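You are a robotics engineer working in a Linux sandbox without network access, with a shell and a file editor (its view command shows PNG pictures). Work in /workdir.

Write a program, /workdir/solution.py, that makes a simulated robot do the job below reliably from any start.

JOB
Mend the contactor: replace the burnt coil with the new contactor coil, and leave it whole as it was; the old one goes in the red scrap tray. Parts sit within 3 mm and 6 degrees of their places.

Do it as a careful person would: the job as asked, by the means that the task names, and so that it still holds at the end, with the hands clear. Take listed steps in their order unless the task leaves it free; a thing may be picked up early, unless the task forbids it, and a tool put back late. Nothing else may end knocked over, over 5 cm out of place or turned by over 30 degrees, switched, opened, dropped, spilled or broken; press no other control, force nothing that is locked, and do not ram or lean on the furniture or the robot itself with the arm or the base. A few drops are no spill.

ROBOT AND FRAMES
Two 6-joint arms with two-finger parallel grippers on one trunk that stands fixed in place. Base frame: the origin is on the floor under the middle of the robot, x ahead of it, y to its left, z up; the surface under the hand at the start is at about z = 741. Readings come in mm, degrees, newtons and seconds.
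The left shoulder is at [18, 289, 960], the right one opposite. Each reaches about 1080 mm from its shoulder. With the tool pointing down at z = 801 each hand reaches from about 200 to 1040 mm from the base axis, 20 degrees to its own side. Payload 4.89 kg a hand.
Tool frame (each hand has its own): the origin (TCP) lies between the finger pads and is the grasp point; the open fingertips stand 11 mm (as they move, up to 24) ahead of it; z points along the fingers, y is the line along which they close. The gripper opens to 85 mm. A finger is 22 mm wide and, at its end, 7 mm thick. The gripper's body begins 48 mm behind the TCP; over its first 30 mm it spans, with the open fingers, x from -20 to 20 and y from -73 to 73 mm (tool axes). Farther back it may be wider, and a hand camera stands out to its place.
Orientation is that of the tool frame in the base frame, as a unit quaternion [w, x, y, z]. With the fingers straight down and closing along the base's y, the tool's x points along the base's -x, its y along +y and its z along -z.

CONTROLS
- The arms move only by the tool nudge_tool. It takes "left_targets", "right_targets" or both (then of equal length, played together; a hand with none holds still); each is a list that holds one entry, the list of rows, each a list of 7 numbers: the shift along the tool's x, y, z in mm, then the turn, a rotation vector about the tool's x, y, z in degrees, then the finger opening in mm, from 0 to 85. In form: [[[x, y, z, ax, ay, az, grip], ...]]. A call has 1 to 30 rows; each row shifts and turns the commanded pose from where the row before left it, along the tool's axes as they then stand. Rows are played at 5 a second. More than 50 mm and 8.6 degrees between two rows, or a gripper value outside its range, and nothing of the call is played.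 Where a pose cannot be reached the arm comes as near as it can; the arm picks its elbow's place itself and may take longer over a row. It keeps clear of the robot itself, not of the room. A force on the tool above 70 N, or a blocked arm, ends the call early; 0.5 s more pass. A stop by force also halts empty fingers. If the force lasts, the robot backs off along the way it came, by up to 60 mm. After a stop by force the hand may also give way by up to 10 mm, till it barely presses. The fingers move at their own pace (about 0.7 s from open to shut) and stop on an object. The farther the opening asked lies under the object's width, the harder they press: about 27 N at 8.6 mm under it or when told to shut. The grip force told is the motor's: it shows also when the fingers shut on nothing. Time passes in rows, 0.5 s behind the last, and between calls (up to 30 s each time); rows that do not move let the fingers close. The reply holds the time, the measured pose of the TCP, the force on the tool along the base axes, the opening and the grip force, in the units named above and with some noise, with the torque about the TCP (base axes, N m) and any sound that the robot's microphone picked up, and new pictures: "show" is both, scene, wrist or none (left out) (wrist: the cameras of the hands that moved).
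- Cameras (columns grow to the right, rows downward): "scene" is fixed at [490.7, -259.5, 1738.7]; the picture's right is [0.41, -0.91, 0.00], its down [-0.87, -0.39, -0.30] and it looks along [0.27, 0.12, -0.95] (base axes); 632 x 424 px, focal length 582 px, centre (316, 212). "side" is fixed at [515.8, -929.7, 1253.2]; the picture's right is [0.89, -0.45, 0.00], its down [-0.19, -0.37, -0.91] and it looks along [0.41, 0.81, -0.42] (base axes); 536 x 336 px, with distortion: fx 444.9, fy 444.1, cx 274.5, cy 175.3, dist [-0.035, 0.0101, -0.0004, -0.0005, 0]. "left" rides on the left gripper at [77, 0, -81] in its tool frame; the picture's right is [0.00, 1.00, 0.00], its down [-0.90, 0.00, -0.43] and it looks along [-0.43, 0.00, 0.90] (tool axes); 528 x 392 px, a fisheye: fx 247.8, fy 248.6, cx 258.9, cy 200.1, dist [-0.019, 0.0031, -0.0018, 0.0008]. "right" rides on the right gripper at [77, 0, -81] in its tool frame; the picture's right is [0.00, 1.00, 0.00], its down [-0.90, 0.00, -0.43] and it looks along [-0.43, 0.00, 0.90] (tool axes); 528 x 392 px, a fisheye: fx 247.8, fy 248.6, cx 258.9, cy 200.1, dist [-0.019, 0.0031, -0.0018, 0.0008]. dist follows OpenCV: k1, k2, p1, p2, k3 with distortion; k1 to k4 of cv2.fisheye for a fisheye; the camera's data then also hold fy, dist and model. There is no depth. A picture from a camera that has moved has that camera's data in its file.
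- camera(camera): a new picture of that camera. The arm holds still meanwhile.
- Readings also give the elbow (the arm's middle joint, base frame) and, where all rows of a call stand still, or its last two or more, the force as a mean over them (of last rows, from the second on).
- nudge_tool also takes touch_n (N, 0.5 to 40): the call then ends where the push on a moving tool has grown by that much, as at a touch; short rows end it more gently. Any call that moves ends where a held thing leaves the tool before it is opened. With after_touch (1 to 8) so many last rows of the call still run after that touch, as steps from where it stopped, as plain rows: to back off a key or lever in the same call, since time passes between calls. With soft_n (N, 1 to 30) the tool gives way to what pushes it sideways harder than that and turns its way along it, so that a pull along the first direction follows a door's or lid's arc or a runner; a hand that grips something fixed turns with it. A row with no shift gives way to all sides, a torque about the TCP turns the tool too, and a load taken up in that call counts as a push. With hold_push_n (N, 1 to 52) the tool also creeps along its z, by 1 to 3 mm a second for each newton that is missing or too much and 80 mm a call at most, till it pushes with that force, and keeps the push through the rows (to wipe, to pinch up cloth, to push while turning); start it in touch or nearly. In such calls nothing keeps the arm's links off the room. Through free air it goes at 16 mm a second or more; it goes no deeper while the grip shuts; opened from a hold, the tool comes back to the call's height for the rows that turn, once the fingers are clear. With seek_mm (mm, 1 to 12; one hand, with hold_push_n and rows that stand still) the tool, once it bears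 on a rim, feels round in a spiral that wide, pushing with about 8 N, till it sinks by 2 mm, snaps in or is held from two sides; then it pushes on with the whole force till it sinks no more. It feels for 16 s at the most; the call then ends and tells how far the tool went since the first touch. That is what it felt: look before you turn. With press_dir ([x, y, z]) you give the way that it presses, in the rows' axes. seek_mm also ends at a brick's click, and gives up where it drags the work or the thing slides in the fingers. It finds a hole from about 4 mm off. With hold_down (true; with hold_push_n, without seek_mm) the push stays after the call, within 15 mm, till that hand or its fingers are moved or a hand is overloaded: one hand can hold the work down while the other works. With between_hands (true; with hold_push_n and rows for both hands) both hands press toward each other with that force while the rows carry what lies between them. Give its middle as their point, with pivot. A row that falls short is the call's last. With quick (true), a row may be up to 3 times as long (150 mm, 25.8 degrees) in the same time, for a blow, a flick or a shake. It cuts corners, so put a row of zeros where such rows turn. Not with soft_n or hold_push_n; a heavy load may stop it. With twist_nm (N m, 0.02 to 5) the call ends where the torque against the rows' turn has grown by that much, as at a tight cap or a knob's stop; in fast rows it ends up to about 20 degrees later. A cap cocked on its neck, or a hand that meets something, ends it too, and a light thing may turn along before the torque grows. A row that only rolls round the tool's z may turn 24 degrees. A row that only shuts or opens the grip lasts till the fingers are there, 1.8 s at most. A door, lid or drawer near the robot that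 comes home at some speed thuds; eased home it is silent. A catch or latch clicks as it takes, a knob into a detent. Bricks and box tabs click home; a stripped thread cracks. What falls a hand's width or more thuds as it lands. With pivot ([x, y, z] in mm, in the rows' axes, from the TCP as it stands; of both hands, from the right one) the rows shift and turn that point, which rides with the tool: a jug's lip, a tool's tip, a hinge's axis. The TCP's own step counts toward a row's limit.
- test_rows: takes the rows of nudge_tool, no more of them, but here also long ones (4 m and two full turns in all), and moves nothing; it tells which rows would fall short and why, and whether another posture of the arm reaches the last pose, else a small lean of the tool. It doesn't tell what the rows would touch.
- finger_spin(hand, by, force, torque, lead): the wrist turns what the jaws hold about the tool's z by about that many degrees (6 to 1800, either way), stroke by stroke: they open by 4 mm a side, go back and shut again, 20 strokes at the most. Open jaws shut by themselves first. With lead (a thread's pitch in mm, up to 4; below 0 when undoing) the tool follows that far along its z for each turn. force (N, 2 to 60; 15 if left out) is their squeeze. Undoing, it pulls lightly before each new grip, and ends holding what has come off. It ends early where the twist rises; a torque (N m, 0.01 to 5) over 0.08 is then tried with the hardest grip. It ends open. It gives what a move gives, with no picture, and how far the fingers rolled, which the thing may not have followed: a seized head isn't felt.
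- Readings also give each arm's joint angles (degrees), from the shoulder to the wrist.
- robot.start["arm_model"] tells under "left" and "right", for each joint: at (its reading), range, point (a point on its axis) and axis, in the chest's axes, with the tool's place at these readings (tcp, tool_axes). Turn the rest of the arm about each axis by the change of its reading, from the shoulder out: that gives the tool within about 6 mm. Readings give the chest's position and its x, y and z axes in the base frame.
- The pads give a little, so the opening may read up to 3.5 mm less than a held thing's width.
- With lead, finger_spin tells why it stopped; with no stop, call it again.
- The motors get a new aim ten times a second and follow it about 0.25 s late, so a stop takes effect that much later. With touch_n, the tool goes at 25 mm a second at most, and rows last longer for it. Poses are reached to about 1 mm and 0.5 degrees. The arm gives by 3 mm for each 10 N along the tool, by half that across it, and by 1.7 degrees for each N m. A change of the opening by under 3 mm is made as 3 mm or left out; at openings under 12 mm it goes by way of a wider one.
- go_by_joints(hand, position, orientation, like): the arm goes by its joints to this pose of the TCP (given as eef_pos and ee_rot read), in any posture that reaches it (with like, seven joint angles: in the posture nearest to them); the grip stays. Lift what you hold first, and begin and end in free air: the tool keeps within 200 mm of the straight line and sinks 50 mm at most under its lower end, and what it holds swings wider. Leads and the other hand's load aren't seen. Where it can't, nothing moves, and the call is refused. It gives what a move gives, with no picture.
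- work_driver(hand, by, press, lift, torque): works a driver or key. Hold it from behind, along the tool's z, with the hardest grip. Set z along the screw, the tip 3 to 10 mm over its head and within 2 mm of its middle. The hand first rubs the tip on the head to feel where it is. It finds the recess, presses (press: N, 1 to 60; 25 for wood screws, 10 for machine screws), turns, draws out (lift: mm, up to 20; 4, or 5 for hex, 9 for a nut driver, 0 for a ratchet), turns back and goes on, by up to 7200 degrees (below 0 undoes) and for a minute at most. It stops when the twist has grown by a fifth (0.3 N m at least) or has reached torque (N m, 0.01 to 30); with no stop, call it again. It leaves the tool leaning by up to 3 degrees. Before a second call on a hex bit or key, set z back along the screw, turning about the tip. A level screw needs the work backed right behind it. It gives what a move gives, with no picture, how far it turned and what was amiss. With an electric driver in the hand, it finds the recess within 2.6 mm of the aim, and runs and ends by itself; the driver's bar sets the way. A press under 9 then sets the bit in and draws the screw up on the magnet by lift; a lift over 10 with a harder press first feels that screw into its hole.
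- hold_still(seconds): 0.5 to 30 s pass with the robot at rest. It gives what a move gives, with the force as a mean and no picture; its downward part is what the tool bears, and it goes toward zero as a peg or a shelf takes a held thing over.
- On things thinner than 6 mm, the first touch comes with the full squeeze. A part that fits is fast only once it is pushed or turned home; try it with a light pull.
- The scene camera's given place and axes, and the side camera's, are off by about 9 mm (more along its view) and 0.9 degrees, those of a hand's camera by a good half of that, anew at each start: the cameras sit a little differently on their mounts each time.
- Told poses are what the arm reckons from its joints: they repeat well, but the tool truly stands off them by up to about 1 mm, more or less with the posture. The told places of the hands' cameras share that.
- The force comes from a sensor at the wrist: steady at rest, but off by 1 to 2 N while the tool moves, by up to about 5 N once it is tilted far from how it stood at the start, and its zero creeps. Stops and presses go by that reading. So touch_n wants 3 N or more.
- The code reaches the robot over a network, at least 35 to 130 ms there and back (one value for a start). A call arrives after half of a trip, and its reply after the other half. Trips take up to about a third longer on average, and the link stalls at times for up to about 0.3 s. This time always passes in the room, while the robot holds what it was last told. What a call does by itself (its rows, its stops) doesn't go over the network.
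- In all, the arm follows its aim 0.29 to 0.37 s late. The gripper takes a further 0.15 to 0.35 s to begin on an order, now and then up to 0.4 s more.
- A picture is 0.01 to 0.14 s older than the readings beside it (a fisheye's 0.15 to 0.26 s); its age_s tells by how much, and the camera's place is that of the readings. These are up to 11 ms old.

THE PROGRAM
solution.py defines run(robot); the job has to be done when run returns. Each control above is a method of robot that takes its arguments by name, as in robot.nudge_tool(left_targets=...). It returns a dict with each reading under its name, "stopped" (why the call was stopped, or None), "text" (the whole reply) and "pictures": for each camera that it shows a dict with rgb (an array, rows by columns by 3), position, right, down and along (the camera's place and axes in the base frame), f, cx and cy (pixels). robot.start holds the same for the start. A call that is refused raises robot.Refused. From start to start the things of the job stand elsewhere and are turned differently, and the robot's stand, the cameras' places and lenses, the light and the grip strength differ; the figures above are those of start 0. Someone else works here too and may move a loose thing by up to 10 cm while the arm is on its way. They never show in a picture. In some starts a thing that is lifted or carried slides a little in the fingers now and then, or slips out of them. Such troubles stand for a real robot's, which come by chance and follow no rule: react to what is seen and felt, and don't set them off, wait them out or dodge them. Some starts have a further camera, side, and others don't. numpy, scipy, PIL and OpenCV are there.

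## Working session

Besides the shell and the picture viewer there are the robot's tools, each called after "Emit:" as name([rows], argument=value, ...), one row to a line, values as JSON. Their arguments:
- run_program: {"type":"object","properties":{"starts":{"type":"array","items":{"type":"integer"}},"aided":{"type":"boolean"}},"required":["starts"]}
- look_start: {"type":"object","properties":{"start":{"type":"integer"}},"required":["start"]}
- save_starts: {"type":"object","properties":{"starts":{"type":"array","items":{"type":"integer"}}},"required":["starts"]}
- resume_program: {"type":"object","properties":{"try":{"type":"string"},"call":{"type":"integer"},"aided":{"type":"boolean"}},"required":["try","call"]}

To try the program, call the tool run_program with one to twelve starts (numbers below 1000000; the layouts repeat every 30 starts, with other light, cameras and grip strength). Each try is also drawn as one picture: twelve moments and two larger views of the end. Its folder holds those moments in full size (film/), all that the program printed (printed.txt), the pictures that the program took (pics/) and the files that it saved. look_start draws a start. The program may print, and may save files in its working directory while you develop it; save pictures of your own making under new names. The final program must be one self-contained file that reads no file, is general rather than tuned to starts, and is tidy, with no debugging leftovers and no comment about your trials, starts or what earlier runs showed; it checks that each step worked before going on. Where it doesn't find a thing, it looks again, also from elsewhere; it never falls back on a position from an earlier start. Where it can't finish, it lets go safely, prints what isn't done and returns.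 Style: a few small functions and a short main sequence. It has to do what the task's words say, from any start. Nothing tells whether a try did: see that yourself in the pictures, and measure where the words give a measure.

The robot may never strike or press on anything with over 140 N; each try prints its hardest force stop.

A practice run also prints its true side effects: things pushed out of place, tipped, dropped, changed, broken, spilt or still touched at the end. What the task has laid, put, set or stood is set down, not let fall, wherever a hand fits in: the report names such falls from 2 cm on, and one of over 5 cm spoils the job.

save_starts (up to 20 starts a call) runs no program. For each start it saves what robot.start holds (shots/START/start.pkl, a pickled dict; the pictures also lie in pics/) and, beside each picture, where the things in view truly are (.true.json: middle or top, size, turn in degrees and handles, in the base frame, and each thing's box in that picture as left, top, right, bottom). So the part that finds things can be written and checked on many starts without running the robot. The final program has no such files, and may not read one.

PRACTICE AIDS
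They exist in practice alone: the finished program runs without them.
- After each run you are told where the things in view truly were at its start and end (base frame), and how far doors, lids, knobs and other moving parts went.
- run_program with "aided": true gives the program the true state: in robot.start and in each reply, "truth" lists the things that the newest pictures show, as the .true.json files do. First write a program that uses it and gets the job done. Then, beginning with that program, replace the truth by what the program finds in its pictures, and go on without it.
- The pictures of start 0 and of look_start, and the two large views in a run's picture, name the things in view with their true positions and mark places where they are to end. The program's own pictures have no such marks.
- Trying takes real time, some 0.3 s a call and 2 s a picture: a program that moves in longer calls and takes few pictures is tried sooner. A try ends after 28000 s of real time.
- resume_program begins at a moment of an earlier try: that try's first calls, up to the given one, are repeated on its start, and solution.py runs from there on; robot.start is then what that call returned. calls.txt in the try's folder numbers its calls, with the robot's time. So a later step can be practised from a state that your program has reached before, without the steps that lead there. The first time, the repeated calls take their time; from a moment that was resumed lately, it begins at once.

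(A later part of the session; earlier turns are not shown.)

```bash
cd /workdir && cat dev/p2_robot.py
```

```text
# ---------------------------------------------------------------- the hand

WIDEST = 85


class Hand:
    """One arm with its gripper and camera. The load is the part that it holds, at the pose `hold` in the tool."""

    def __init__(self, robot, side):
        self.robot, self.side, self.sign = robot, side, 1 if side == "left" else -1
        self.shoulder = np.add(robot.start["chest position"], (60, 420 * self.sign, 0))
        self.mount, self.opening, self.heard = np.eye(4), WIDEST, ""
        self.load = self.hold = None
        self.read(robot.start)
        self.camera = inv(self.pose) @ View(robot.start["pictures"][side]).told

    def read(self, reply):
        self.pose = pose(reply[f"{self.side}_eef_pos"])
        self.pose[:3, :3] = Rotation.from_quat(np.roll(reply[f"{self.side}_ee_rot"], -1)).as_matrix()
        self.width = reply[f"{self.side}_grip_width"]
        if self.load:
            self.load.pose = self.pose @ self.hold

    def play(self, steps, **options):
        """Play steps as rows and tell whether they were stopped. Raises a setback if the load is lost."""
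        rows = [[*map(float, step), float(self.opening)] for step in steps]
        for first in range(0, len(rows), 30):
            reply = self.robot.nudge_tool(**{f"{self.side}_targets": [rows[first:first + 30]]}, **options)
            self.read(reply)
            self.heard += "".join(line for line in reply["text"].splitlines() if "heard" in line)
            if self.load and (self.width < self.opening + 5 or "left the tool" in str(reply["stopped"])):
                lost, self.load = self.load, None
                raise Setback(f"the {lost.name} slipped out")
            if reply["stopped"]:
                return True
        return False

    def wrist(self, tool):
        """For a pose of the tool: the arm's heading and the places of the wrist's three joints, from the tool back."""
        last = apply(tool, -242 * UP)
        x, y, _ = last - self.shoulder
        heading = np.arctan2(y, x) + self.sign * np.arcsin(min(1, 134 / np.hypot(x, y)))
        across = np.array([-np.sin(heading), np.cos(heading), 0])
        out = np.cross(tool[:3, 2], across)
        middle = last - 100 * out / norm(out)
        return np.degrees(heading), np.array([last, middle, middle - 134 * self.sign * across])

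    def stretch(self, tool):
        return norm(self.wrist(tool)[1][2] - self.shoulder)

    def reaches(self, tool):
        last, middle, _ = self.wrist(tool)[1]
        return 230 < self.stretch(tool) < 806 and angle((middle - last) @ tool[:3, 0] / 100) < 165

    def body(self, tool, narrow, wide):
        """Points on the gripper and the wrist for a pose of the tool, with the fingers between two openings."""
        disc = grid((0, 0), 70, 14)
        underside = np.c_[disc, -np.sqrt(70 ** 2 - (disc ** 2).sum(1))]
        return np.vstack([apply(tool, gripper_points(narrow, wide)), *(self.wrist(tool)[1][:, None] + underside)])

    def way(self, start, goal, step):
        """Poses along the straight way, drawn in where the arm is too short, turning the way the wrist allows."""
        ends = []
        for tool in (start, goal):
            yaw, pitch, roll = Rotation.from_matrix((tool @ DOWN)[:3, :3]).as_euler("ZYX", degrees=True)
            heading = self.wrist(tool)[0]
            ends.append(np.r_[tool[:3, 3], heading + (yaw - heading + 180) % 360 - 180, pitch, roll])
        change = ends[1] - ends[0]
        count = int(max(norm(change[:3]) / step, np.abs(change[3:]).sum() / 7.5)) + 1
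        poses = [start]
        for values in np.linspace(*ends, count + 1)[1:]:
            tool = pose(values[:3], *values[3:]) @ DOWN
            while self.stretch(tool) > 812:
                tool[:2, 3] += 0.002 * (self.shoulder - tool[:3, 3])[:2]
            poses.append(tool)
        return poses

    def move(self, goal, step=30, touch=None):
        """Go straight to a pose. With a touch force, stop at it and tell so; without, a stop is a setback."""
        poses = self.way(self.pose, goal, step)
        steps = [step_between(a, b) for a, b in zip(poses, poses[1:])]
        if touch:
            return self.play(steps, touch_n=touch)
        if self.play(steps + [np.zeros(6)] * 2) or norm((poses[-1] - self.pose)[:3, 3]) > 10:
            raise Setback("the hand did not get where it was sent")
        return False

    def settle(self, goal):
        """Go to a pose and correct what the arm misses it by."""
        self.move(goal, 12)
        for _ in range(4):
            miss = (self.pose - goal)[:3, 3]
            if norm(miss[:2]) > 0.45:
                self.move(shifted(goal, 0.4 * miss))

    def open(self, opening):
        self.opening = min(opening, WIDEST)
        self.play([np.zeros(6)] * 3)

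    def picture(self):
        return View(self.robot.camera(camera=self.side)["pictures"][self.side], self)


@cache
def gripper_points(narrow, wide):
    return Thing("hand", [(BLACK, corners) for corners in gripper_boxes(narrow, min(wide, WIDEST))]).points


# ---------------------------------------------------------------- the bench

CELL = 3
CELLS = np.moveaxis(np.mgrid[150:1350:CELL, -1000:1000:CELL], 0, 2)
ROUGH_LEVEL = 741
SURE_MATCH, CLEAR_MATCH, FAINT_MATCH = 0.7, 0.55, 0.3


def cells_of(points):
    index = np.rint((np.asarray(points)[..., :2] - CELLS[0, 0]) / CELL).astype(int)
    return tuple(np.moveaxis(np.clip(index, 0, np.subtract(CELLS.shape[:2], 1)), -1, 0))


class Bench:
    """What is known of the bench: its level, the things of the job, where it is bare and how high the rest stands."""

    def __init__(self, robot):
        self.robot, self.level = robot, ROUGH_LEVEL
        self.hands = [Hand(robot, side) for side in ("left", "right")]
        self.hand = self.hands[0]
        self.base, self.tray = Thing("contactor base", BASE), Thing("scrap tray", TRAY)
        self.top, self.spring = Thing("contactor top", TOP, 58, 3), Thing("return spring", SPRING, 13, 13)
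        self.coil, self.burnt = Thing("new coil", COIL, 15, 19), Thing("burnt coil", BURNT_COIL, 15, 19)
        self.votes = self.clutter = self.heights = None
        self.assume_contactor(None, [])

    def known(self, but=None):
        things = self.base, self.tray, self.top, self.spring, self.coil, self.burnt
        return [thing for thing in things if thing is not but and thing.pose is not None]

    def assume_contactor(self, base, views):
        """Begin the map afresh, with the closed contactor in that pose, if any."""
        for part, height in ((self.base, 0), (self.top, SEAT), (self.burnt, SEAT), (self.spring, SEAT + COLLAR)):
            part.pose = None if base is None else shifted(base, height * UP)
        for view in views:
            view.expect(self.known())
        self.votes = np.zeros(CELLS.shape[:2])
        self.note_bare(views)
        self.chart()

    def choose_hand(self, point):
        """Work with the hand that is nearer to the point. The other one waits in front of its shoulder."""
        self.hand, idle = sorted(self.hands, key=lambda hand: norm(point - hand.shoulder))
        idle.move(pose(idle.shoulder + (370, 60 * idle.sign, 120)) @ DOWN)

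    def note_bare(self, views):
        """Let each view vote on the cells: for those where it shows the bare bench, against the others."""
        points = np.dstack([CELLS, np.full(CELLS.shape[:2], self.level)])
        for view in views:
            pixels, shown = view.shows(apply(inv(view.pose), points))
            green = cv2.erode(view.like[BENCH] - view.like[[LIGHT, BLACK, YELLOW]].max(0), np.ones((3, 3)))
            self.votes += shown * np.where(sample(green, pixels) > 0.8, 3, -1)

    def chart(self, but=None):
        """Map heights over the bench. What is neither bare nor known is taken to rise steeply from its outline."""
        heights = np.zeros(self.votes.shape)
        for thing in self.known(but):
            near, eye = norm(CELLS - thing.centre[:2], axis=2) < thing.radius, thing.centre + 1e4 * UP
            rays = np.c_[CELLS[near], np.full(near.sum(), self.level)] - eye
            far, _ = cast(thing.boxes, apply(inv(thing.pose), eye), rays @ thing.pose[:3, :3])
            heights[near] = np.maximum(heights[near], (1 - far) * (eye[2] - self.level))
        self.votes[ndimage.maximum_filter(heights > 0, 7)] = 100
        clutter = ndimage.maximum_filter(ndimage.minimum_filter(self.votes <= 0, 7), 9)
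        self.clutter = clutter * np.clip(2.2 * CELL * ndimage.distance_transform_edt(clutter), 70, 270)
        self.heights = np.maximum(ndimage.maximum_filter(heights, 3), self.clutter)

    def cluttered(self, camera, rays):
        """For each of several heights from the bench upward: which of a camera's rays are over clutter there."""
        rays = rays @ camera[:3, :3].T
        rays /= np.minimum(rays[..., 2:], -0.05)
        return np.array([self.clutter[cells_of(camera[:3, 3] + rays * (self.level + height - camera[2, 3]))] > 0
                         for height in range(0, 81, 10)])

    def clearance(self, points):
        return (points[:, 2] - self.level - self.heights[cells_of(points)]).min()

    def shortfall(self, tool, margin):
        """How much higher the hand, with its load, has to be to clear all that is under it by the margin."""
        hand = self.hand
        points = hand.body(tool, 0, round(max(hand.width, hand.opening)))
        if hand.load:
            points = np.vstack([points, apply(tool @ hand.hold, hand.load.body)])
        return margin - self.clearance(points)

    def above(self, tool, margin=15):
        """The pose raised clear, along the finger pads' planes."""
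        self.chart(self.hand.load)
        upward = UP - tool[2, 1] * tool[:3, 1]
        return shifted(tool, max(0, self.shortfall(tool, margin)) * upward / upward[2])

    def travel(self, goal):
        """Go to a pose in free air, as high as the things on the way require."""
        hand, step = self.hand, 14 if self.hand.load else 30
        self.chart(hand.load)
        height = max(tool[2, 3] + self.shortfall(tool, 15) for tool in hand.way(hand.pose, goal, 8))
        for end in (hand.pose, goal):
            if height > end[2, 3] + 3:
                hand.move(shifted(end, (height - end[2, 3]) * UP), step)
        hand.move(goal, step)

    def look_at(self, point, distance, turn, pitch=-10):
        """A picture of a point, from as near the asked distance, turn and pitch as the arm and the room allow."""
        hand = self.hand
        self.chart(hand.load)
        heading = hand.wrist(pose(point) @ DOWN)[0]
        turn += yaw_of(self.base.pose) - heading if self.known() else 0
        for farther, share, lean in product(range(0, 201, 40), (1, 0.7), range(0, -41, -10)):
            tool = pose(point, heading, lean) @ pose(yaw=share * turn, pitch=pitch) @ DOWN
            tool = tool @ pose(-apply(hand.camera, (distance + farther) * UP))
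            if hand.reaches(tool) and self.shortfall(tool, 20) < 0:
                self.travel(tool)
                return hand.picture()
        raise Setback("there is no place to look from")

    def look_twice(self, thing, point, distance):
        """Two pictures of a point from different sides, prepared for finding the thing."""
        views = [self.look_at(point, distance, turn) for turn in (-32, 32)]
        for view in views:
            view.expect(self.known(thing), None if thing.pose is None else self.cluttered)
        self.note_bare(views)
        return views


# ---------------------------------------------------------------- finding things

def places_round(bench, point, radius, step):
    cells = grid(point, radius, step)
    return np.c_[cells, np.full(len(cells), bench.level)]


def overviews(bench):
    """The scene camera's picture, then pictures by the hands' cameras all along the bench."""
    yield View(bench.robot.start["pictures"]["scene"])
    for y in (-250, 250, -550, 550):
        spot = np.array([780, y, bench.level])
        bench.choose_hand(spot)
        yield bench.look_at(spot, 450, 0, -15)


def sight(bench, whole, view):
    """Whether the view shows the contactor anywhere in reach. Notes its pose, with the label toward the robot."""
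    view.expect([])
    places = places_round(bench, (0, 0), 1150, 12)
    places = places[view.shows(apply(inv(view.pose), places)[None])[1][0]]
    guesses = [each for poses in scan(whole, [view], places, 8) for each in whole.lookalikes(poses[0])]
    found, _ = best_fit(whole, [view], guesses, FLAT)
    sight_line = found[:3, 3] - view.pose[:3, 3]
    found, merit = best_fit(whole, [view], [shifted(found, k * sight_line / sight_line[2]) for k in (-12, 0, 12)], FLAT)
    whole.pose = found if found[:2, 0] @ found[:2, 3] > 0 else found @ pose(yaw=180)
    return merit > CLEAR_MATCH


def calibrate(bench, whole):
    """Look at the contactor from all round and fit it together with the camera's mount. Tells if that worked."""
    bench.choose_hand(whole.centre)
    views = [bench.look_at(whole.centre + whole.middle, 330, 0)]
    if not sight(bench, whole, views[0]):
        return False
    bench.assume_contactor(whole.pose, views)
    for turn, pitch in ((-70, -15), (0, -25), (70, -15), (0, 0)):
        views.append(bench.look_at(whole.centre + whole.middle, 200, turn, pitch))
    for view in views:
        view.expect([])
    starts = [fit_colours(whole, views, shifted(whole.pose, height * UP), LEVEL, np.eye(4)) for height in (-10, 10)]
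    starts += [shifted(starts[0], 6 * i * axis) for axis in np.eye(3) for i in SIDES]
    fits = [fit_edges(whole, views, start, LEVEL, reaches=(12, 12, 9, 9, 7, 5, 4, 3, 2, 2), mount=(9, 9, 9, 1, 1, 1))
            for start in starts]
    found, support, mount = max(fits, key=lambda fit: fit[1])
    if support < CLEAR_MATCH:
        bench.assume_contactor(None, [])
        return False
    bench.hand.mount, bench.level = mount, found[2, 3]
    bench.assume_contactor(right_way_round(whole, views[2:3], found), views)
    return True


def find_contactor(bench):
    whole = Thing("contactor", CONTACTOR)
    if not any(sight(bench, whole, view) and calibrate(bench, whole) for view in overviews(bench)):
        raise GiveUp("the contactor was not found")


def levelled(bench, thing, views, found):
    """A fitted pose, set exactly level and on its support if it very nearly is so."""
    upward = max((found[:3, :3] @ rest[2, :3] for rest in thing.rests), key=lambda axis: axis[2])
    if angle(upward[2]) > 4:
        return found
    found = thing.nudged(found, np.r_[0, 0, 0, np.degrees(np.cross(upward, UP))], np.eye(4))
    foot = apply(found, thing.corners)[:, 2].min() - bench.level
    gap = min((level - foot for level in (0, SEAT, SEAT + COLLAR)), key=abs)
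    return best_fit(thing, views, [shifted(found, gap * (abs(gap) < 2.5) * UP)], FLAT)[0]


def plausible(bench, thing, found):
    """Whether the thing could rest in that pose: borne by something, not inside anything and not on the clutter."""
    cells = cells_of(apply(found, thing.body))
    foot = apply(found, thing.corners)[:, 2].min() - bench.level
    return (-7 < foot < bench.heights[cells].max() + 7
            and all(other.holds(apply(found, thing.points)).mean() < 0.08 for other in bench.known(thing))
            and (thing.pose is None or np.mean(bench.clutter[cells] > 0) < 0.3))


def candidates(bench, thing, views, spot, radius):
    """Fits of the thing round a spot, lying any way on the bench or on the known things, the best first."""
    bench.chart(thing)
    places = places_round(bench, spot, radius, min(8, thing.radius / 4))
    places = places[bench.clutter[cells_of(places)] <= (50 + 1.5 * thing.radius) * (thing.pose is None)]
    lifts = (bench.heights * (bench.clutter == 0))[cells_of(places)]
    places = np.vstack([places, (places + lifts[:, None] * UP)[lifts > 5]])
    fits = [best_fit(thing, views, poses, thing.freedom) for poses in scan(thing, views, places, radius // 30)]
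    fits = [fit for fit in fits if fit[1] > FAINT_MATCH and plausible(bench, thing, fit[0])]
    return sorted(fits, key=lambda fit: -fit[1] - colour_scores(thing, views, fit[0])[0])


def oriented(bench, thing, found):
    """The pose with the label on the side where a low look shows it. A lying spring's head is its nearer end."""
    if thing.wiry:
        away = found[:2, 2] @ (found[:3, 3] - bench.hand.shoulder)[:2] > 1
        return found @ pose(2 * thing.middle, pitch=180) if away else found
    if thing not in (bench.top, bench.coil):
        return found
    turn = (np.degrees(np.arctan2(found[1, 0], found[0, 0])) - yaw_of(bench.base.pose) + 90) % 180 - 90
    views = [bench.look_at(apply(found, thing.middle), 170 + thing.radius, turn + aside, -25) for aside in (30, -30)]
    for view in views:
        view.expect(bench.known(thing))
    return right_way_round(thing, views, found)


def confirm(bench, thing, guess, follow=True):
    """Look closely where the thing should be, and follow it if it shows nearby. Notes its pose if it is found."""
    spot = apply(guess, thing.middle)
    views = bench.look_twice(thing, spot, 170 + thing.radius)
    bench.chart(thing)
    found, merit = best_fit(thing, views, [guess], thing.freedom)
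    unsure = guess is not thing.pose or merit < SURE_MATCH or thing.distance(found, guess) > 4
    if unsure:
        starts = [found] + [fit[0] for fit in candidates(bench, thing, views, spot, 150)[:1]]
        seats = [shifted(bench.base.pose, height * UP) for height in (SEAT, SEAT + COLLAR)]
        found, _ = best_fit(thing, views, sum(map(thing.lookalikes, starts), seats), thing.freedom)
        found, merit = best_fit(thing, views, thing.lookalikes(found), thing.freedom)
    if merit < FAINT_MATCH or not plausible(bench, thing, found):
        return False
    if norm(apply(found, thing.middle) - spot) > 40:
        return follow and confirm(bench, thing, found, False)
    if merit < CLEAR_MATCH:
        return False
    found = levelled(bench, thing, views, found)
    thing.pose = oriented(bench, thing, found) if unsure else found
    return True


def search(bench, thing, spot):
    """Look for the thing widely round a spot, then closely at the likeliest places."""
    fits = candidates(bench, thing, bench.look_twice(thing, spot, 300), spot, 280)
    return any(confirm(bench, thing, found) for found, _ in fits[:2])


def locate(bench, thing):
    """Find a thing where it was, else near there, else anywhere round the contactor."""
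    if thing.pose is not None and confirm(bench, thing, thing.pose):
        return
    last = (bench.base if thing.pose is None else thing).centre
    ring = apply(bench.base.pose, [(-180, 0, 0), (-80, 220, 0), (-80, -220, 0), (-300, 200, 0), (-300, -200, 0)])
    for spot in (np.r_[last[:2], bench.level], *ring):
        with suppress(Setback):
            if search(bench, thing, spot):
                return
    raise GiveUp(f"the {thing.name} was not found")


# ---------------------------------------------------------------- planning

def grasps(part):
    """Poses of the tool in the part's frame that pinch it across two opposite sides, each with a cost."""
    for turn, lean, shallower in product(range(0, 360, 30 if part.wiry else 90), range(-180, 180, 15), (0, 6)):
        grasp = pose(part.grip * UP, turn, lean) @ DOWN
        stand_off = max(part.stand_off, -apply(inv(grasp), part.corners)[:, 2].min() - 19) + shallower
        yield grasp @ pose(-stand_off * UP), 4 * shallower + (25 if turn % 180 else turn / 18)


def width_in(grasp, part):
    return round(np.ptp(apply(inv(grasp), part.corners)[:, 1]))


def workable(bench, part, grasp, place):
    """Whether the hand can come down to the part in that place and open and shut its fingers there."""
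    tool, width = place @ grasp, width_in(grasp, part)
    return (angle(-tool[2, 2]) < 63 and abs(tool[2, 1]) < 0.6
            and bench.hand.reaches(tool) and bench.hand.reaches(shifted(tool, 80 * UP))
            and bench.clearance(bench.hand.body(tool, width, width + 18)) > 1)


def plan(bench, part, options, goals):
    """The cheapest grasp and goal that go together. A goal is a pose, its cost and the tool's greatest tilt there."""
    bench.chart(part)
    pairs = []
    for (grasp, cost), (place, price, steepest) in product(options, goals):
        before, after = (angle(-end[2, :3] @ grasp[:3, 2]) for end in (part.pose, place))
        if after < steepest:
            swing = angle((np.trace(part.pose[:3, :3].T @ place[:3, :3]) - 1) / 2)
            pairs.append((cost + price + np.hypot(before, after) + swing / 30, grasp, place))
    for _, grasp, place in sorted(pairs, key=lambda pair: pair[0]):
        if workable(bench, part, grasp, place):
            return grasp, place
    raise Setback(f"there is no way to move the {part.name}")


def parking(bench, part):
    """Goals on bare bench with room round them: upright if it can be, else lying with the head toward the arm."""
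    bench.chart(part)
    spots = places_round(bench, bench.base.centre, 350, 10)
    room = CELL * ndimage.distance_transform_edt(bench.heights == 0)[cells_of(spots)] - part.radius
    stretch = norm((spots - bench.hand.shoulder)[:, :2], axis=1)
    costs = (norm(spots - bench.base.centre, axis=1) + 4 * np.maximum(0, 60 - room) + np.maximum(0, stretch - 820)) / 10
    goals = []
    while (room > 15).any() and len(goals) < 300:
        best = np.where(room > 15, costs, np.inf).argmin()
        room[norm(spots - spots[best], axis=1) < 60] = 0
        inward = (bench.hand.shoulder - spots[best]) / stretch[best]
        for rest, turn in product(part.rests[:5], range(-180, 180, 30)):
            place = part.resting(pose(yaw=yaw_of(bench.base.pose) + turn) @ rest, spots[best])
            price = abs(turn) / 6 if rest[2, 2] > 0.9 else 500 + angle(place[:2, 2] @ inward[:2])
            goals.append((place, 500 + costs[best] + price, 63))
    return goals


# ---------------------------------------------------------------- handling

def pick_up(bench, part, grasp):
    """Hover over the part, see that it is still there, pinch it and lift it clear."""
    hand, width = bench.hand, width_in(grasp, part)
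    hand.opening = WIDEST
    bench.travel(bench.above(part.pose @ grasp))
    view = hand.picture()
    view.expect(bench.known(part))
    found, merit = best_fit(part, [view], [part.pose], FLAT)
    if merit < 0.8 * CLEAR_MATCH or part.distance(found, part.pose) > 5:
        raise Setback(f"the {part.name} has moved")
    part.pose = found
    hand.opening = min(WIDEST, width + 18)
    hover = bench.above(part.pose @ grasp, 6)
    hand.settle(hover)
    blocked = hand.move(part.pose @ grasp, 4, touch=8)
    if not blocked:
        hand.open(0)
    if blocked or not 0.7 * width < hand.width < width + 6:
        hand.open(width + 18)
        hand.move(hover, 10)
        raise Setback(f"the fingers missed the {part.name}")
    hand.load, hand.opening = part, hand.width - 12
    hand.hold = shifted(inv(grasp), (inv(hand.pose) @ part.pose - inv(grasp))[:3, 3] * (1, 0, 1))
    hand.move(bench.above(hand.pose), 6)
    check_hold(bench)


def check_hold(bench):
    """See how the load sits between the fingers, since it may have slid."""
    hand, part = bench.hand, bench.hand.load
    view = hand.picture()
    view.expect(bench.known(part))
    starts = [shifted(part.pose, -drop * UP) for drop in (0, 6, 12)]
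    found, merit = best_fit(part, [view], starts, PINCHED, hand.pose)
    if merit > CLEAR_MATCH and part.distance(found, part.pose) > 2.5:
        hand.hold, part.pose = inv(hand.pose) @ found, found


def set_down(bench, place):
    """Carry the load over a place, lower it till it bears, feel it into its seat if need be, and let go."""
    hand, part = bench.hand, bench.hand.load
    bench.travel(bench.above(place @ inv(hand.hold)))
    check_hold(bench)
    goal = place @ inv(hand.hold)
    hand.settle(bench.above(goal, 4))
    hand.move(shifted(goal, -10 * UP), 3, touch=6)
    if part.pose[2, 3] - place[2, 3] > 2.5:
        check_hold(bench)
    if part.pose[2, 3] - place[2, 3] > 2 and place[2, 2] > 0.9 and place[2, 3] > bench.level + SEAT / 2:
        hand.play([np.zeros(6)] * 3, hold_push_n=8, seek_mm=3, press_dir=(-hand.pose[2, :3]).tolist())
    if part.pose[2, 3] - place[2, 3] > 5:
        raise Setback(f"the {part.name} does not go down into its place")
    let_go(bench)


def let_go(bench):
    hand = bench.hand
    hand.load = None
    hand.open(hand.width + 18)
    hand.move(bench.above(hand.pose), 10)


def bring(bench, part, goals, arrived):
    """Move a part to one of the goals, by way of the bench if it has to be turned, until it is seen to be there."""
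    hand = bench.hand
    for _ in range(10):
        try:
            if hand.load:
                set_down(bench, plan(bench, part, [(inv(hand.hold), 0)], parking(bench, part))[1])
            wanted = goals()
            locate(bench, part)
            if arrived():
                return
            wanted += parking(bench, part)
            options = [option for option in grasps(part) if workable(bench, part, option[0], part.pose)]
            grasp, place = plan(bench, part, options, wanted)
            pick_up(bench, part, grasp)
            set_down(bench, place)
        except Setback as setback:
            print(f"Trying again: {setback}.")
    raise GiveUp(f"the {part.name} could not be brought to its place")


# ---------------------------------------------------------------- the job

def set_aside(bench, part):
    """Stand a part on the bench, clear of the contactor."""
    def aside():
        return part.pose[2, 2] > 0.99 and norm((part.centre - bench.base.centre)[:2]) > 60 + part.radius

    bring(bench, part, list, aside)


def scrap(bench, part):
    """Lay a part in the scrap tray."""
    def goals():
        locate(bench, bench.tray)
        floor, yaw = apply(bench.tray.pose, 4 * UP), yaw_of(bench.tray.pose)
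        return [(part.resting(pose(yaw=yaw + turn) @ rest, floor), 0, 63)
                for rest in part.rests for turn in range(0, 360, 30)]

    bring(bench, part, goals, lambda: (np.abs(apply(inv(bench.tray.pose), part.centre)) < (42, 42, 31)).all())


def fit(bench, part, holder, height):
    """Seat a part on its holder, facing the same way."""
    seat = shifted(holder.pose, height * UP)

    def seated():
        miss = step_between(seat, part.pose)
        return norm(miss[:3]) < 3 and norm(miss[3:5 if part.wiry else 6]) < 5

    bring(bench, part, lambda: [(seat, 0, 33)], seated)


def press_home(bench):
    """Press the top down with a fingertip on each side of its button. Tells whether it has snapped in."""
    hand = bench.hand
    tool = bench.top.pose @ pose(2 * bench.top.middle) @ DOWN
    hand.opening = 32
    bench.travel(bench.above(tool))
    hand.settle(bench.above(tool, 4))
    hand.move(tool, 1.5, touch=40)
    hand.move(bench.above(tool), 10)
    return hand.heard.rfind("snap") > hand.heard.rfind("pop")


def close(bench):
    """Put the spring and the top back. If the top does not snap in, open up again and check what is under it."""
    for _ in range(3):
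        fit(bench, bench.spring, bench.coil, COLLAR)
        fit(bench, bench.top, bench.base, SEAT)
        if press_home(bench):
            return
        set_aside(bench, bench.top)
    raise GiveUp("the top does not snap in")


def withdraw(bench):
    """Set down whatever is still held and raise the hand clear of the work."""
    hand = bench.hand
    with suppress(Setback):
        if hand.load:
            hand.move(shifted(hand.pose, -200 * UP), 4, touch=6)
            let_go(bench)
    with suppress(Setback):
        hand.move(bench.above(hand.pose, 100))


def run(robot):
    bench = Bench(robot)
    steps = {"find the contactor": lambda: find_contactor(bench),
             "find the new coil": lambda: locate(bench, bench.coil),
             "find the scrap tray": lambda: locate(bench, bench.tray),
             "take the top off": lambda: set_aside(bench, bench.top),
             "take the spring off": lambda: set_aside(bench, bench.spring),
             "scrap the burnt coil": lambda: scrap(bench, bench.burnt),
             "fit the new coil": lambda: fit(bench, bench.coil, bench.base, SEAT),
             "put the spring and the top back": lambda: close(bench)}
    try:
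        for name in list(steps):
            steps[name]()
            del steps[name]
        print("The contactor is mended.")
    except (GiveUp, Setback, robot.Refused) as reason:
        print(f"Stopped: {reason}. Not done: {', '.join(steps)}.")
    withdraw(bench)
```

```bash
cd /workdir && cat dev/p1_vision.py
```

```text
"""Mend the contactor: top off, spring off, burnt coil into the scrap tray, then new coil, spring and top on.

Every thing is a small model of painted boxes. It is found in the pictures by its colours and then fitted by its
edges. The working hand's camera is calibrated on the contactor first. Lengths are in mm, angles in degrees, and
poses are 4 x 4 matrices. A thing's own frame stands on the middle of its foot, with its label facing -x.
"""
from contextlib import suppress
from functools import cache
from itertools import product

import cv2
import numpy as np
from numpy.linalg import inv, norm
from scipy import ndimage
from scipy.spatial import cKDTree
from scipy.spatial.transform import Rotation


class Setback(Exception):
    """A step went wrong and may be tried again."""


class GiveUp(Exception):
    """The job cannot be finished."""


# ---------------------------------------------------------------- geometry

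def pose(place=(0, 0, 0), yaw=0, pitch=0, roll=0):
    result = np.eye(4)
    result[:3, :3] = Rotation.from_euler("ZYX", [yaw, pitch, roll], degrees=True).as_matrix()
    result[:3, 3] = place
    return result


def twist(six):
    """The pose of a shift and a rotation vector."""
    result = np.eye(4)
    result[:3, :3] = Rotation.from_rotvec(six[3:], degrees=True).as_matrix()
    result[:3, 3] = six[:3]
    return result


def step_between(a, b):
    """The shift and rotation vector that lead from pose a to pose b, in a's axes."""
    step = inv(a) @ b
    return np.r_[step[:3, 3], Rotation.from_matrix(step[:3, :3]).as_rotvec(degrees=True)]


def apply(frame, points):
    return np.asarray(points) @ frame[:3, :3].T + frame[:3, 3]


def shifted(frame, by):
    result = frame.copy()
    result[:3, 3] += by
    return result


def angle(cosine):
    return np.degrees(np.arccos(np.clip(cosine, -1, 1)))


def yaw_of(frame):
    return np.degrees(np.arctan2(-frame[0, 1], frame[1, 1]))


def grid(centre, radius, step):
    """The x and y of grid points in a disc."""
    line = np.arange(-(radius // step), radius // step + 1) * step
    offsets = np.stack(np.meshgrid(line, line), -1).reshape(-1, 2)
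    return offsets[norm(offsets, axis=1) <= radius] + centre[:2]


def cast(boxes, eye, rays):
    """For each ray from the eye: the multiple of it at which it first meets a box (or inf), and which box."""
    near, far = 0, np.inf
    for axis in range(3):
        a, b = ((boxes[:, end, axis] - eye[axis]) / (rays[:, axis, None] + 1e-12) for end in (0, 1))
        near, far = np.maximum(near, np.minimum(a, b)), np.minimum(far, np.maximum(a, b))
    near = np.where((near > 0) & (near < far), near, np.inf)
    return near.min(1), near.argmin(1)


UP = np.array([0, 0, 1.0])
DOWN = pose(pitch=180)
ANY_SIDE = [pose(), pose(pitch=90), pose(pitch=-90), pose(roll=90), pose(roll=-90), pose(roll=180)]

# How far a fit may shift along and turn about x, y and z.
FLAT = (9, 9, 0, 0, 0, 9)
LEVEL = (9, 9, 9, 0, 0, 9)
FREE = (9, 9, 9, 9, 9, 9)
PINCHED = (1, 0, 9, 0, 1, 0)
FIXED = (0, 0, 0, 0, 0, 0)

# ---------------------------------------------------------------- models

LIGHT, BLACK, BURNT, BLUE, RED, YELLOW, BENCH, COPPER, WIRE = range(9)
# Ranges of log brightness against the bench, and of log red/green and log blue/green against white.
COLOURS = np.array([[(-0.6, 2.0), (-0.06, 0.05), (-0.20, 0.06)],
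                    [(-4.0, -0.35), (-0.06, 0.03), (-0.15, 0.05)],
                    [(-4.0, -0.4), (0.03, 0.25), (-0.30, 0.00)],
                    [(-1.8, 0.6), (-0.80, -0.05), (0.20, 0.90)],
                    [(-1.5, 0.4), (0.35, 1.80), (-0.30, 0.25)],
                    [(-1.2, 1.0), (-0.08, 0.50), (-2.00, -0.35)]])


def box(colour, half_x, half_y, low, high, x=0, y=0):
    return colour, np.array([(x - half_x, y - half_y, low), (x + half_x, y + half_y, high)], float)


def edge_points(corners):
    """Points along a box's edges, each with the edge's direction. A thin box counts as one face."""
    size = corners[1] - corners[0]
    faces = [ends if width > 1.6 else [max(ends, key=abs)] for ends, width in zip(corners.T, size)]
    for axis in np.flatnonzero(size > 4):
        along = np.linspace(*corners[:, axis], int(size[axis] / 3) + 2)[1:-1]
        for point in product(*faces[:axis], along, *faces[axis + 1:]):
            yield point, np.eye(3)[axis]


class Thing:
    """A model with its latest pose. The fingers aim at its axis at the grip height; the TCP stands off from there."""

    def __init__(self, name, shape, grip=0, stand_off=0):
        self.name, self.grip, self.stand_off = name, grip, stand_off
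        self.paint, self.boxes = map(np.array, zip(*shape))
        self.points, self.along = map(np.array, zip(*(edge for b in self.boxes for edge in edge_points(b))))
        self.corners = np.array([corner for b in self.boxes for corner in product(*b.T)])
        self.body = np.vstack([self.points * (share, share, 1) for share in (1, 0.7, 0.4, 0.15)])
        self.middle = np.array([0, 0, self.corners[:, 2].max() / 2])
        self.radius = norm(self.corners - self.middle, axis=1).max()
        self.wiry = WIRE in self.paint
        self.rests = ANY_SIDE[:2] if self.wiry else ANY_SIDE if grip else ANY_SIDE[:1]
        self.freedom = FREE if grip and not self.wiry else FLAT
        self.pose = None

    @property
    def centre(self):
        return apply(self.pose, self.middle)

    def seen_from(self, eye):
        """Which edge points the thing itself does not hide."""
        return cast(self.boxes + [[0.15], [-0.15]], eye, self.points - eye)[0] > 1

    def distance(self, one, other):
        """How far two poses lie apart, on average over the thing's corners."""
        return norm(apply(one, self.corners) - apply(other, self.corners), axis=1).mean()

    def resting(self, turn, place):
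        """The pose in which the thing, so turned, rests with its middle over that place."""
        x, y, _ = apply(turn, self.middle)
        return shifted(turn, np.subtract(place, (x, y, apply(turn, self.corners)[:, 2].min())))

    def nudged(self, start, six, axes):
        """A pose shifted and turned about the thing's middle, along the axes of another pose."""
        pivot = shifted(axes, apply(start, self.middle) - axes[:3, 3])
        return pivot @ twist(six) @ inv(pivot) @ start

    def lookalikes(self, start):
        """The poses that differ from this one by quarter turns about the thing's middle."""
        turns = [pose(self.middle, yaw) @ rest for rest in self.rests for yaw in range(0, 360, 90)]
        return [start] if self.wiry else [start @ turn @ pose(-self.middle) for turn in turns]

    def holds(self, points):
        """Which of the points lie well inside the thing."""
        local = apply(inv(self.pose), points)[:, None]
        return ((local > self.boxes[:, 0] + 2) & (local < self.boxes[:, 1] - 2)).all(2).any(1)


SIDES = (-1, 1)
SEAT, COLLAR = 24.2, 30  # heights of the coil's and the top's seat on the base, and of the spring's on the coil
BASE = [box(LIGHT, 61.4, 57.4, 2, 3), box(LIGHT, 1, 1, 0, 2), box(LIGHT, 17, 51.3, 3, 10.5),
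        box(BLACK, 38, 27.3, 10.5, SEAT), box(BLACK, 5.6, 5.6, SEAT, 48.4),
        *(box(BLACK, 1.4, 24.5, SEAT, 31.3, x=24.6 * i) for i in SIDES),
        *(box(BLACK, 26, 1.4, SEAT, 31.3, y=23.1 * i) for i in SIDES),
        box(LIGHT, 5.7, 38, 3, 3.1, x=-51.6), box(LIGHT, 1.8, 32, 3, 3.2, x=-51.6),
        *(box(LIGHT, 3, 3, 3, 4.5, 53.5 * i, 50 * j) for i in SIDES for j in SIDES)]
TOP = [box(LIGHT, 30.2, 27.9, 0, 52.5), box(LIGHT, 39, 27.9, 52.5, 65), box(LIGHT, 22, 27.9, 65, 77),
       box(BLUE, 5, 7, 77, 78.5), box(BLUE, 0.2, 20.7, 20.7, 40, x=-30.3),
       *(box(YELLOW, 6.5, 6, 64.8, 65.3, 30.6 * i, 18 * j) for i in SIDES for j in (-1, 0, 1)),
       *(box(LIGHT, 8.5, 0.75, 65, 71, 30.5 * i, y) for i in SIDES for y in (-27.1, -9, 9, 27.1))]
COIL = [box(LIGHT, 22, 20, 0, 3), box(COPPER, 20.7, 18.7, 3, 27), box(BLUE, 21, 19, 9, 21.5),
        box(LIGHT, 22, 20, 27, COLLAR), box(LIGHT, 9, 9, COLLAR, 34), box(LIGHT, 0.2, 10.2, 10, 20, x=-21.1),
        box(COPPER, 6.3, 6.3, 33.8, 34.2), box(COPPER, 6.3, 6.3, -0.05, 0.02),
        *(box(COPPER, 1.8, 2.8, COLLAR, 30.4, 18.3 * i, 15 * i) for i in SIDES)]
BURNT_COIL = [(BURNT, corners) for _, corners in COIL[:-2]] + [(YELLOW, corners) for _, corners in COIL[-2:]]
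SPRING = [box(WIRE, 1.1, 1.1, 0, 20, 14 * np.cos(a), 14 * np.sin(a)) for a in np.radians(range(0, 360, 9))]
TRAY = [box(RED, 51, 51, 0, 4), *(box(RED, 1.5, 52, 4, 28, x=53.5 * i) for i in SIDES),
        *(box(RED, 52, 1.5, 4, 28, y=53.5 * i) for i in SIDES)]
CONTACTOR = BASE + [(colour, corners + (0, 0, SEAT)) for colour, corners in TOP]


def gripper_boxes(narrow, wide):
    """The room that the hand takes, in the tool's frame, while its fingers move between two openings."""
    boxes = [[(-20, -45, -80), (20, 45, -48)], [(-42, -42, -300), (42, 42, -80)], [(40, -22, -110), (100, 22, -60)]]
    for half, inner, outer, back, front in ((11, narrow / 2, wide / 2 + 8, -15, 23),
                                            (14, narrow / 2, wide / 2 + 25, -35, -10),
                                            (20, narrow / 2 - 6, wide / 4 + 53, -80, -28)):
        boxes += [[(-half, inner, back), (half, outer, front)], [(-half, -outer, back), (half, -inner, front)]]
    return np.array(boxes, float)


# ---------------------------------------------------------------- vision

def likenesses(rgb):
    """For each paint, a map of how much each pixel looks like it (0 to 1)."""
    logs = np.log(cv2.GaussianBlur(rgb, (0, 0), 0.6) + 8)
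    tone = np.dstack([logs.mean(2), logs[..., 0] - logs[..., 1], logs[..., 2] - logs[..., 1]])
    lit = tone[tone[..., 0] > 3.8]
    bench = np.median(lit[lit[:, 1] <= np.percentile(lit[:, 1], 15) + 0.1], axis=0)
    pale = lit[(lit[:, 0] > bench[0]) & (lit[:, 1] > bench[1] + 0.15) & (np.abs(lit[:, 1:]).max(1) < 0.3)]
    zero = np.r_[bench[0], np.median(pale[:, 1:], axis=0) if len(pale) else (0, 0)]
    green = (bench - zero)[:, None] + [(-1.2, 0.6), (-0.2, 0.05), (-0.08, 0.05)]
    tone = (tone - zero).astype(np.float32)
    misfit = np.array([(((tone - tone.clip(*span.T)) / (0.2, 0.06, 0.06)) ** 2).sum(2) for span in [*COLOURS, green]])
    like = np.exp((misfit.min(0) - misfit) / 2)
    like[BENCH] = np.maximum(like[BENCH], 0.7 * like[YELLOW])
    like[BLUE] = np.maximum(like[BLUE], 0.4 * (1 - like[LIGHT]))
    wire = cv2.morphologyEx(like[LIGHT], cv2.MORPH_CLOSE, np.ones((3, 3)))
    return np.array([*like, like[[BURNT, RED, YELLOW]].max(0), wire], np.float32)


def doubled(vectors):
    """Vectors with their angles doubled, so that opposite ones are alike, and their lengths squared."""
    x, y = vectors[..., 0], vectors[..., 1]
    return np.stack([x * x - y * y, 2 * x * y], -1)


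def grain(directions, floor):
    """A smooth map of the way that lines run, as doubled vectors: of length one where they are well over the floor."""
    strength = cv2.GaussianBlur((directions ** 2).sum(2), (0, 0), 1.1)
    return cv2.GaussianBlur(doubled(directions), (0, 0), 1.1) / (strength[..., None] + floor)


def sample(image, pixels, way=cv2.INTER_LINEAR):
    return cv2.remap(image, np.ascontiguousarray(pixels, np.float32), None, way)


class View:
    """A picture with its camera. The hand, if the camera rides on one, gives the mount's correction."""

    def __init__(self, picture, hand=None):
        self.hand = hand
        self.fingers = [(gripper_boxes(hand.width, hand.width), hand.pose)] if hand else []
        self.told = np.eye(4)
        self.told[:3] = np.array([picture[key] for key in ("right", "down", "along", "position")]).T
        self.focal = np.array([picture["f"], picture.get("fy") or picture["f"]])
        self.middle = np.array([picture["cx"], picture["cy"]])
        self.fisheye = picture.get("model") == "fisheye"
        self.bend = [*picture.get("dist", [])[:4 if self.fisheye else 2][::-1], 1]
        rgb = np.asarray(picture["rgb"], np.float32)
        self.size = np.array(rgb.shape[1::-1])
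        self.image = cv2.GaussianBlur(np.sqrt(rgb + 4), (0, 0), 0.7)
        self.like = likenesses(rgb)
        self.depth = self.gain = self.lines = None

    @property
    def pose(self):
        return self.told @ self.hand.mount if self.hand else self.told

    def spread(self, off_axis):
        radius = off_axis if self.fisheye else np.tan(np.minimum(off_axis, 1))
        return radius * np.polyval(self.bend, radius ** 2)

    def project(self, points):
        """The pixels of points given in the camera's frame."""
        across = np.hypot(points[..., 0], points[..., 1]) + 1e-9
        scale = self.spread(np.arctan2(across, points[..., 2])) / across
        return np.clip(points[..., :2] * scale[..., None] * self.focal + self.middle, 0, self.size - 1)

    def rays(self):
        flat = (np.dstack(np.meshgrid(*map(np.arange, self.size))) - self.middle) / self.focal
        radius = norm(flat, axis=2) + 1e-9
        table = np.linspace(0, 1.5 if self.fisheye else 1, 300)
        off_axis = np.interp(radius, self.spread(table), table)
        return np.dstack([flat * (np.sin(off_axis) / radius)[..., None], np.cos(off_axis)])

    def draw(self, known, rays):
        """The depth and the paint that the known things and the hand should give each pixel."""
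        depth, paint = np.full(rays.shape[:2], 1e4, np.float32), np.full(rays.shape[:2], BENCH)
        for thing in known:
            camera, centre = inv(thing.pose) @ self.pose, apply(inv(self.pose), thing.centre)
            near = centre @ centre - (rays @ centre) ** 2 < thing.radius ** 2
            far, which = cast(thing.boxes, camera[:3, 3], rays[near] @ camera[:3, :3].T)
            paint[near] = np.where(far < depth[near], thing.paint[which], paint[near])
            depth[near] = np.minimum(far, depth[near])
        for boxes, tool in self.fingers:
            camera, some = inv(tool) @ self.pose, rays[1::3, 1::3]
            far, _ = cast(boxes, camera[:3, 3], some.reshape(-1, 3) @ camera[:3, :3].T)
            far = np.minimum(far, 1e4).reshape(some.shape[:2]).astype(np.float32)
            far = cv2.resize(far, tuple(self.size), interpolation=cv2.INTER_NEAREST)
            paint, depth = np.where(far < depth, BLACK, paint), np.minimum(far, depth)
        depth[rays[..., 2] < 0.52] = depth[[0, -1]] = depth[:, [0, -1]] = 0
        return depth, paint

    def new_lines(self, known):
        """The grain of the picture, without the lines that are edges of the known things."""
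        edges = np.zeros((*self.depth.shape, 2), np.float32)
        for thing in known:
            relative = inv(self.pose) @ thing.pose
            (pixels,), (shown,) = self.shows(apply(relative, thing.points)[None])
            along = self.project(apply(relative, thing.points + thing.along)) - pixels
            edges[tuple(np.rint(pixels[shown]).astype(int).T[::-1])] = along[shown]
        down, right = np.gradient(self.image.mean(2))
        lines = grain(np.dstack([down, -right]), 0.015)
        return lines * (1 - np.clip(1.5 * (lines * grain(edges, 0.01)).sum(2, keepdims=True), 0, 1))

    def expect(self, known, cluttered=None):
        """Work out for each pixel and paint what a further thing would explain there. Clutter is left out of it."""
        rays = self.rays()
        self.depth, paint = self.draw(known, rays)
        clear = np.ones(paint.shape, bool)
        if cluttered:
            crossings = cluttered(self.pose, rays) & (paint == BENCH) & (self.like[BENCH] < 0.9)
            clear = ~ndimage.maximum_filter(ndimage.binary_propagation(crossings[0], mask=crossings.any(0)), 5)
        self.lines = self.new_lines(known) * clear[..., None]
        explained = np.take_along_axis(self.like, paint[None], 0)[0]
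        gains = self.like - explained - 0.15
        gains[WIRE] = (gains[WIRE] + explained * norm(self.lines, axis=2)) / 2
        self.gain = np.vstack([*gains * clear, (explained - 1) / 2 * clear])

    def shows(self, points):
        """The pixels of points in the camera's frame, and whether nothing known hides them."""
        pixels = self.project(points)
        return pixels, sample(self.depth, pixels, cv2.INTER_NEAREST) > norm(points, axis=-1) - 4

    def colour_scores(self, thing, start, shifts, fineness):
        """How much better the picture is explained with the thing in that pose, for each shift of it."""
        eye = apply(inv(start), self.pose[:3, 3])
        rays = thing.middle - eye
        rays = rays + grid([0, 0], 1.2, 1.2 / fineness) @ np.linalg.svd(rays[None])[2][1:] * thing.radius
        far, which = cast(thing.boxes, eye, rays)
        hit = np.isfinite(far)
        points, relative = eye + rays * np.where(hit, far, 1)[:, None], inv(self.pose) @ start
        shifts = (shifts @ self.pose[:3, :3])[:, None]
        pixels, shown = self.shows(apply(relative, points) + shifts)
        layers = np.where(hit, thing.paint[which], len(self.like))
        gains = sample(self.gain, pixels + np.outer(layers, (0, self.size[1])))
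        if thing.wiry:
            along = self.project(apply(relative, points + np.cross(points, UP) / 20) + shifts) - pixels
            agreement = (sample(self.lines, pixels) * doubled(along)).sum(2) / ((along ** 2).sum(2) + 1e-6)
            gains += np.where(hit, agreement, -0.5 * np.maximum(agreement, 0))
        return 3 * (gains * shown).mean(1)

    def match_edges(self, thing, relative, reach):
        """The thing's visible edge points; for each the nearest edge's pixel, its normal and a weight."""
        seen = thing.seen_from(inv(relative)[:3, 3]) & self.shows(apply(relative, thing.points)[None])[1][0]
        seen[0] = True
        points = thing.points[seen]
        pixels = self.project(apply(relative, points))
        along = self.project(apply(relative, points + thing.along[seen])) - pixels
        along /= norm(along, axis=1, keepdims=True) + 1e-9
        normal, steps = along[:, ::-1] * (1, -1), np.arange(-reach - 1, reach + 1.1, 0.5)
        profile = sum(sample(self.image, (pixels + k * along)[:, None] + steps[:, None] * normal[:, None],
                             cv2.INTER_CUBIC) for k in (-1, 0, 1)) / 3
        slope, steps = norm(profile[:, 2:] - profile[:, :-2], axis=2), steps[2:-2]
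        before, here, after = slope[:, :-2], slope[:, 1:-1], slope[:, 2:]
        merit = ((here > before) & (here >= after)) * np.sqrt(here) * np.exp(-(steps / reach) ** 2)
        best = np.arange(len(points)), merit.argmax(1)
        offset = steps[best[1]] + np.clip((before - after)[best] / (before + after - 2 * here - 1e-6)[best], -1, 1) / 4
        weight = np.clip((here[best] - 0.15) / 0.5, 0, 1) * (merit[best] > 0)
        return points, pixels + offset[:, None] * normal, normal, weight


def colour_scores(thing, views, start, shifts=np.zeros((1, 3)), fineness=30):
    return sum(view.colour_scores(thing, start, shifts, fineness) for view in views) / len(views)


def scan(thing, views, places, count):
    """For each of the likeliest few spots among the places, the likeliest poses of the thing resting there."""
    middle = places.mean(0)
    starts = [thing.resting(pose(yaw=yaw) @ rest, middle) for rest in thing.rests
              for yaw in ([0] if thing.wiry and rest[2, 2] > 0.9 else range(0, 360, 24))]
    shifts = places - middle
    shifts = shifts[np.argsort(-colour_scores(thing, views, starts[0], shifts, 9))[:800]]
    scores = np.array([colour_scores(thing, views, start, shifts, 9) for start in starts])
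    for _ in range(count):
        near = norm(shifts - shifts[scores.max(0).argmax()], axis=1) < 1.2 * thing.radius
        best = np.argsort(-scores[:, near].max(1))[:4]
        yield [shifted(starts[k], shifts[near][scores[k, near].argmax()]) for k in best]
        scores[:, near] = -9


def fit_colours(thing, views, start, freedom, axes):
    """Climb from a pose to the one nearby whose colours fit best."""
    shifts = np.array(list(product(*[(0, -1, 1) if free > 1 else (0,) for free in freedom[:3]]))) @ axes[:3, :3].T
    spins = [k for k in range(3) if freedom[3 + k] > 1 and not (thing.wiry and abs(axes[:3, k] @ start[:3, 2]) > 0.9)]
    turns = [np.zeros(6)] + [sign * np.eye(6)[3 + k] for k in spins for sign in SIDES]
    for step in (4, 4, 3, 2, 2, 1) + (2, 1, 1, 0.5, 0.25) * thing.wiry:
        fineness = 24 if thing.wiry and step <= 1 else 14
        start = shifted(start, step * shifts[colour_scores(thing, views, start, step * shifts, fineness).argmax()])
        start = max((thing.nudged(start, 2.5 * step * turn, axes) for turn in turns),
                    key=lambda turned: colour_scores(thing, views, turned, fineness=fineness)[0])
    return start


def fit_edges(thing, views, start, freedom, axes=np.eye(4), reaches=(6, 4, 3, 2, 2), mount=FIXED):
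    """Fit a pose to the edges. Gives the pose, the share of edges that were found and the mount's correction."""
    freedom = np.array([*freedom, *mount], float)
    basis = np.diag(freedom)[freedom > 0]

    def relatives(values):
        place = thing.nudged(start, values[:6], axes)
        return [inv(view.pose @ twist(values[6:])) @ place for view in views]

    def misses(values):
        return np.concatenate([((view.project(apply(relative, points)) - pixels) * normal).sum(1) for
                               view, relative, (points, pixels, normal, _) in zip(views, relatives(values), matches)])

    state = np.zeros(len(basis))
    for reach in reaches:
        matches = [view.match_edges(thing, each, reach) for view, each in zip(views, relatives(state @ basis))]
        weight, miss = np.concatenate([match[3] for match in matches]), misses(state @ basis)
        slopes = np.array([(misses(state @ basis + 1e-3 * row) - miss) / 1e-3 for row in basis])
        for _ in range(5):
            weighted = slopes * weight / (1 + (5 * miss / reach) ** 2)
            change = -np.linalg.solve(weighted @ slopes.T + 3 * np.eye(len(state)), weighted @ miss + 3 * state)
            state, miss = state + change, miss + change @ slopes
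    values = state @ basis
    support = (weight * np.exp(-miss ** 2)).sum() / (0.7 * len(miss) + 0.1 * len(thing.points) * len(views))
    return thing.nudged(start, values[:6], axes), support, twist(values[6:])


def best_fit(thing, views, starts, freedom, axes=np.eye(4)):
    """The best pose that any of the starts leads to, with its merit (about 1 for a clear match)."""
    def best_of(guesses):
        fits = [(each, 0) if thing.wiry else fit_edges(thing, views, each, freedom, axes)[:2] for each in guesses]
        share = 1.05 if thing.wiry else 0.5
        return max(((each, support + share * colour_scores(thing, views, each)[0]) for each, support in fits),
                   key=lambda fit: fit[1])

    found, _ = best_of(starts + [fit_colours(thing, views, start, freedom, axes) for start in starts])
    return best_of([found] + [shifted(found, 3 * i * axes[:3, k]) for k in range(3) if freedom[k] > 1 for i in SIDES])


def right_way_round(thing, views, found):
    """The pose or its half turn, whichever has the label where the pictures show it."""
    turned = found @ pose(yaw=180)
    better = colour_scores(thing, views, turned, fineness=60) - colour_scores(thing, views, found, fineness=60)
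    return turned if better[0] > 0 else found
```

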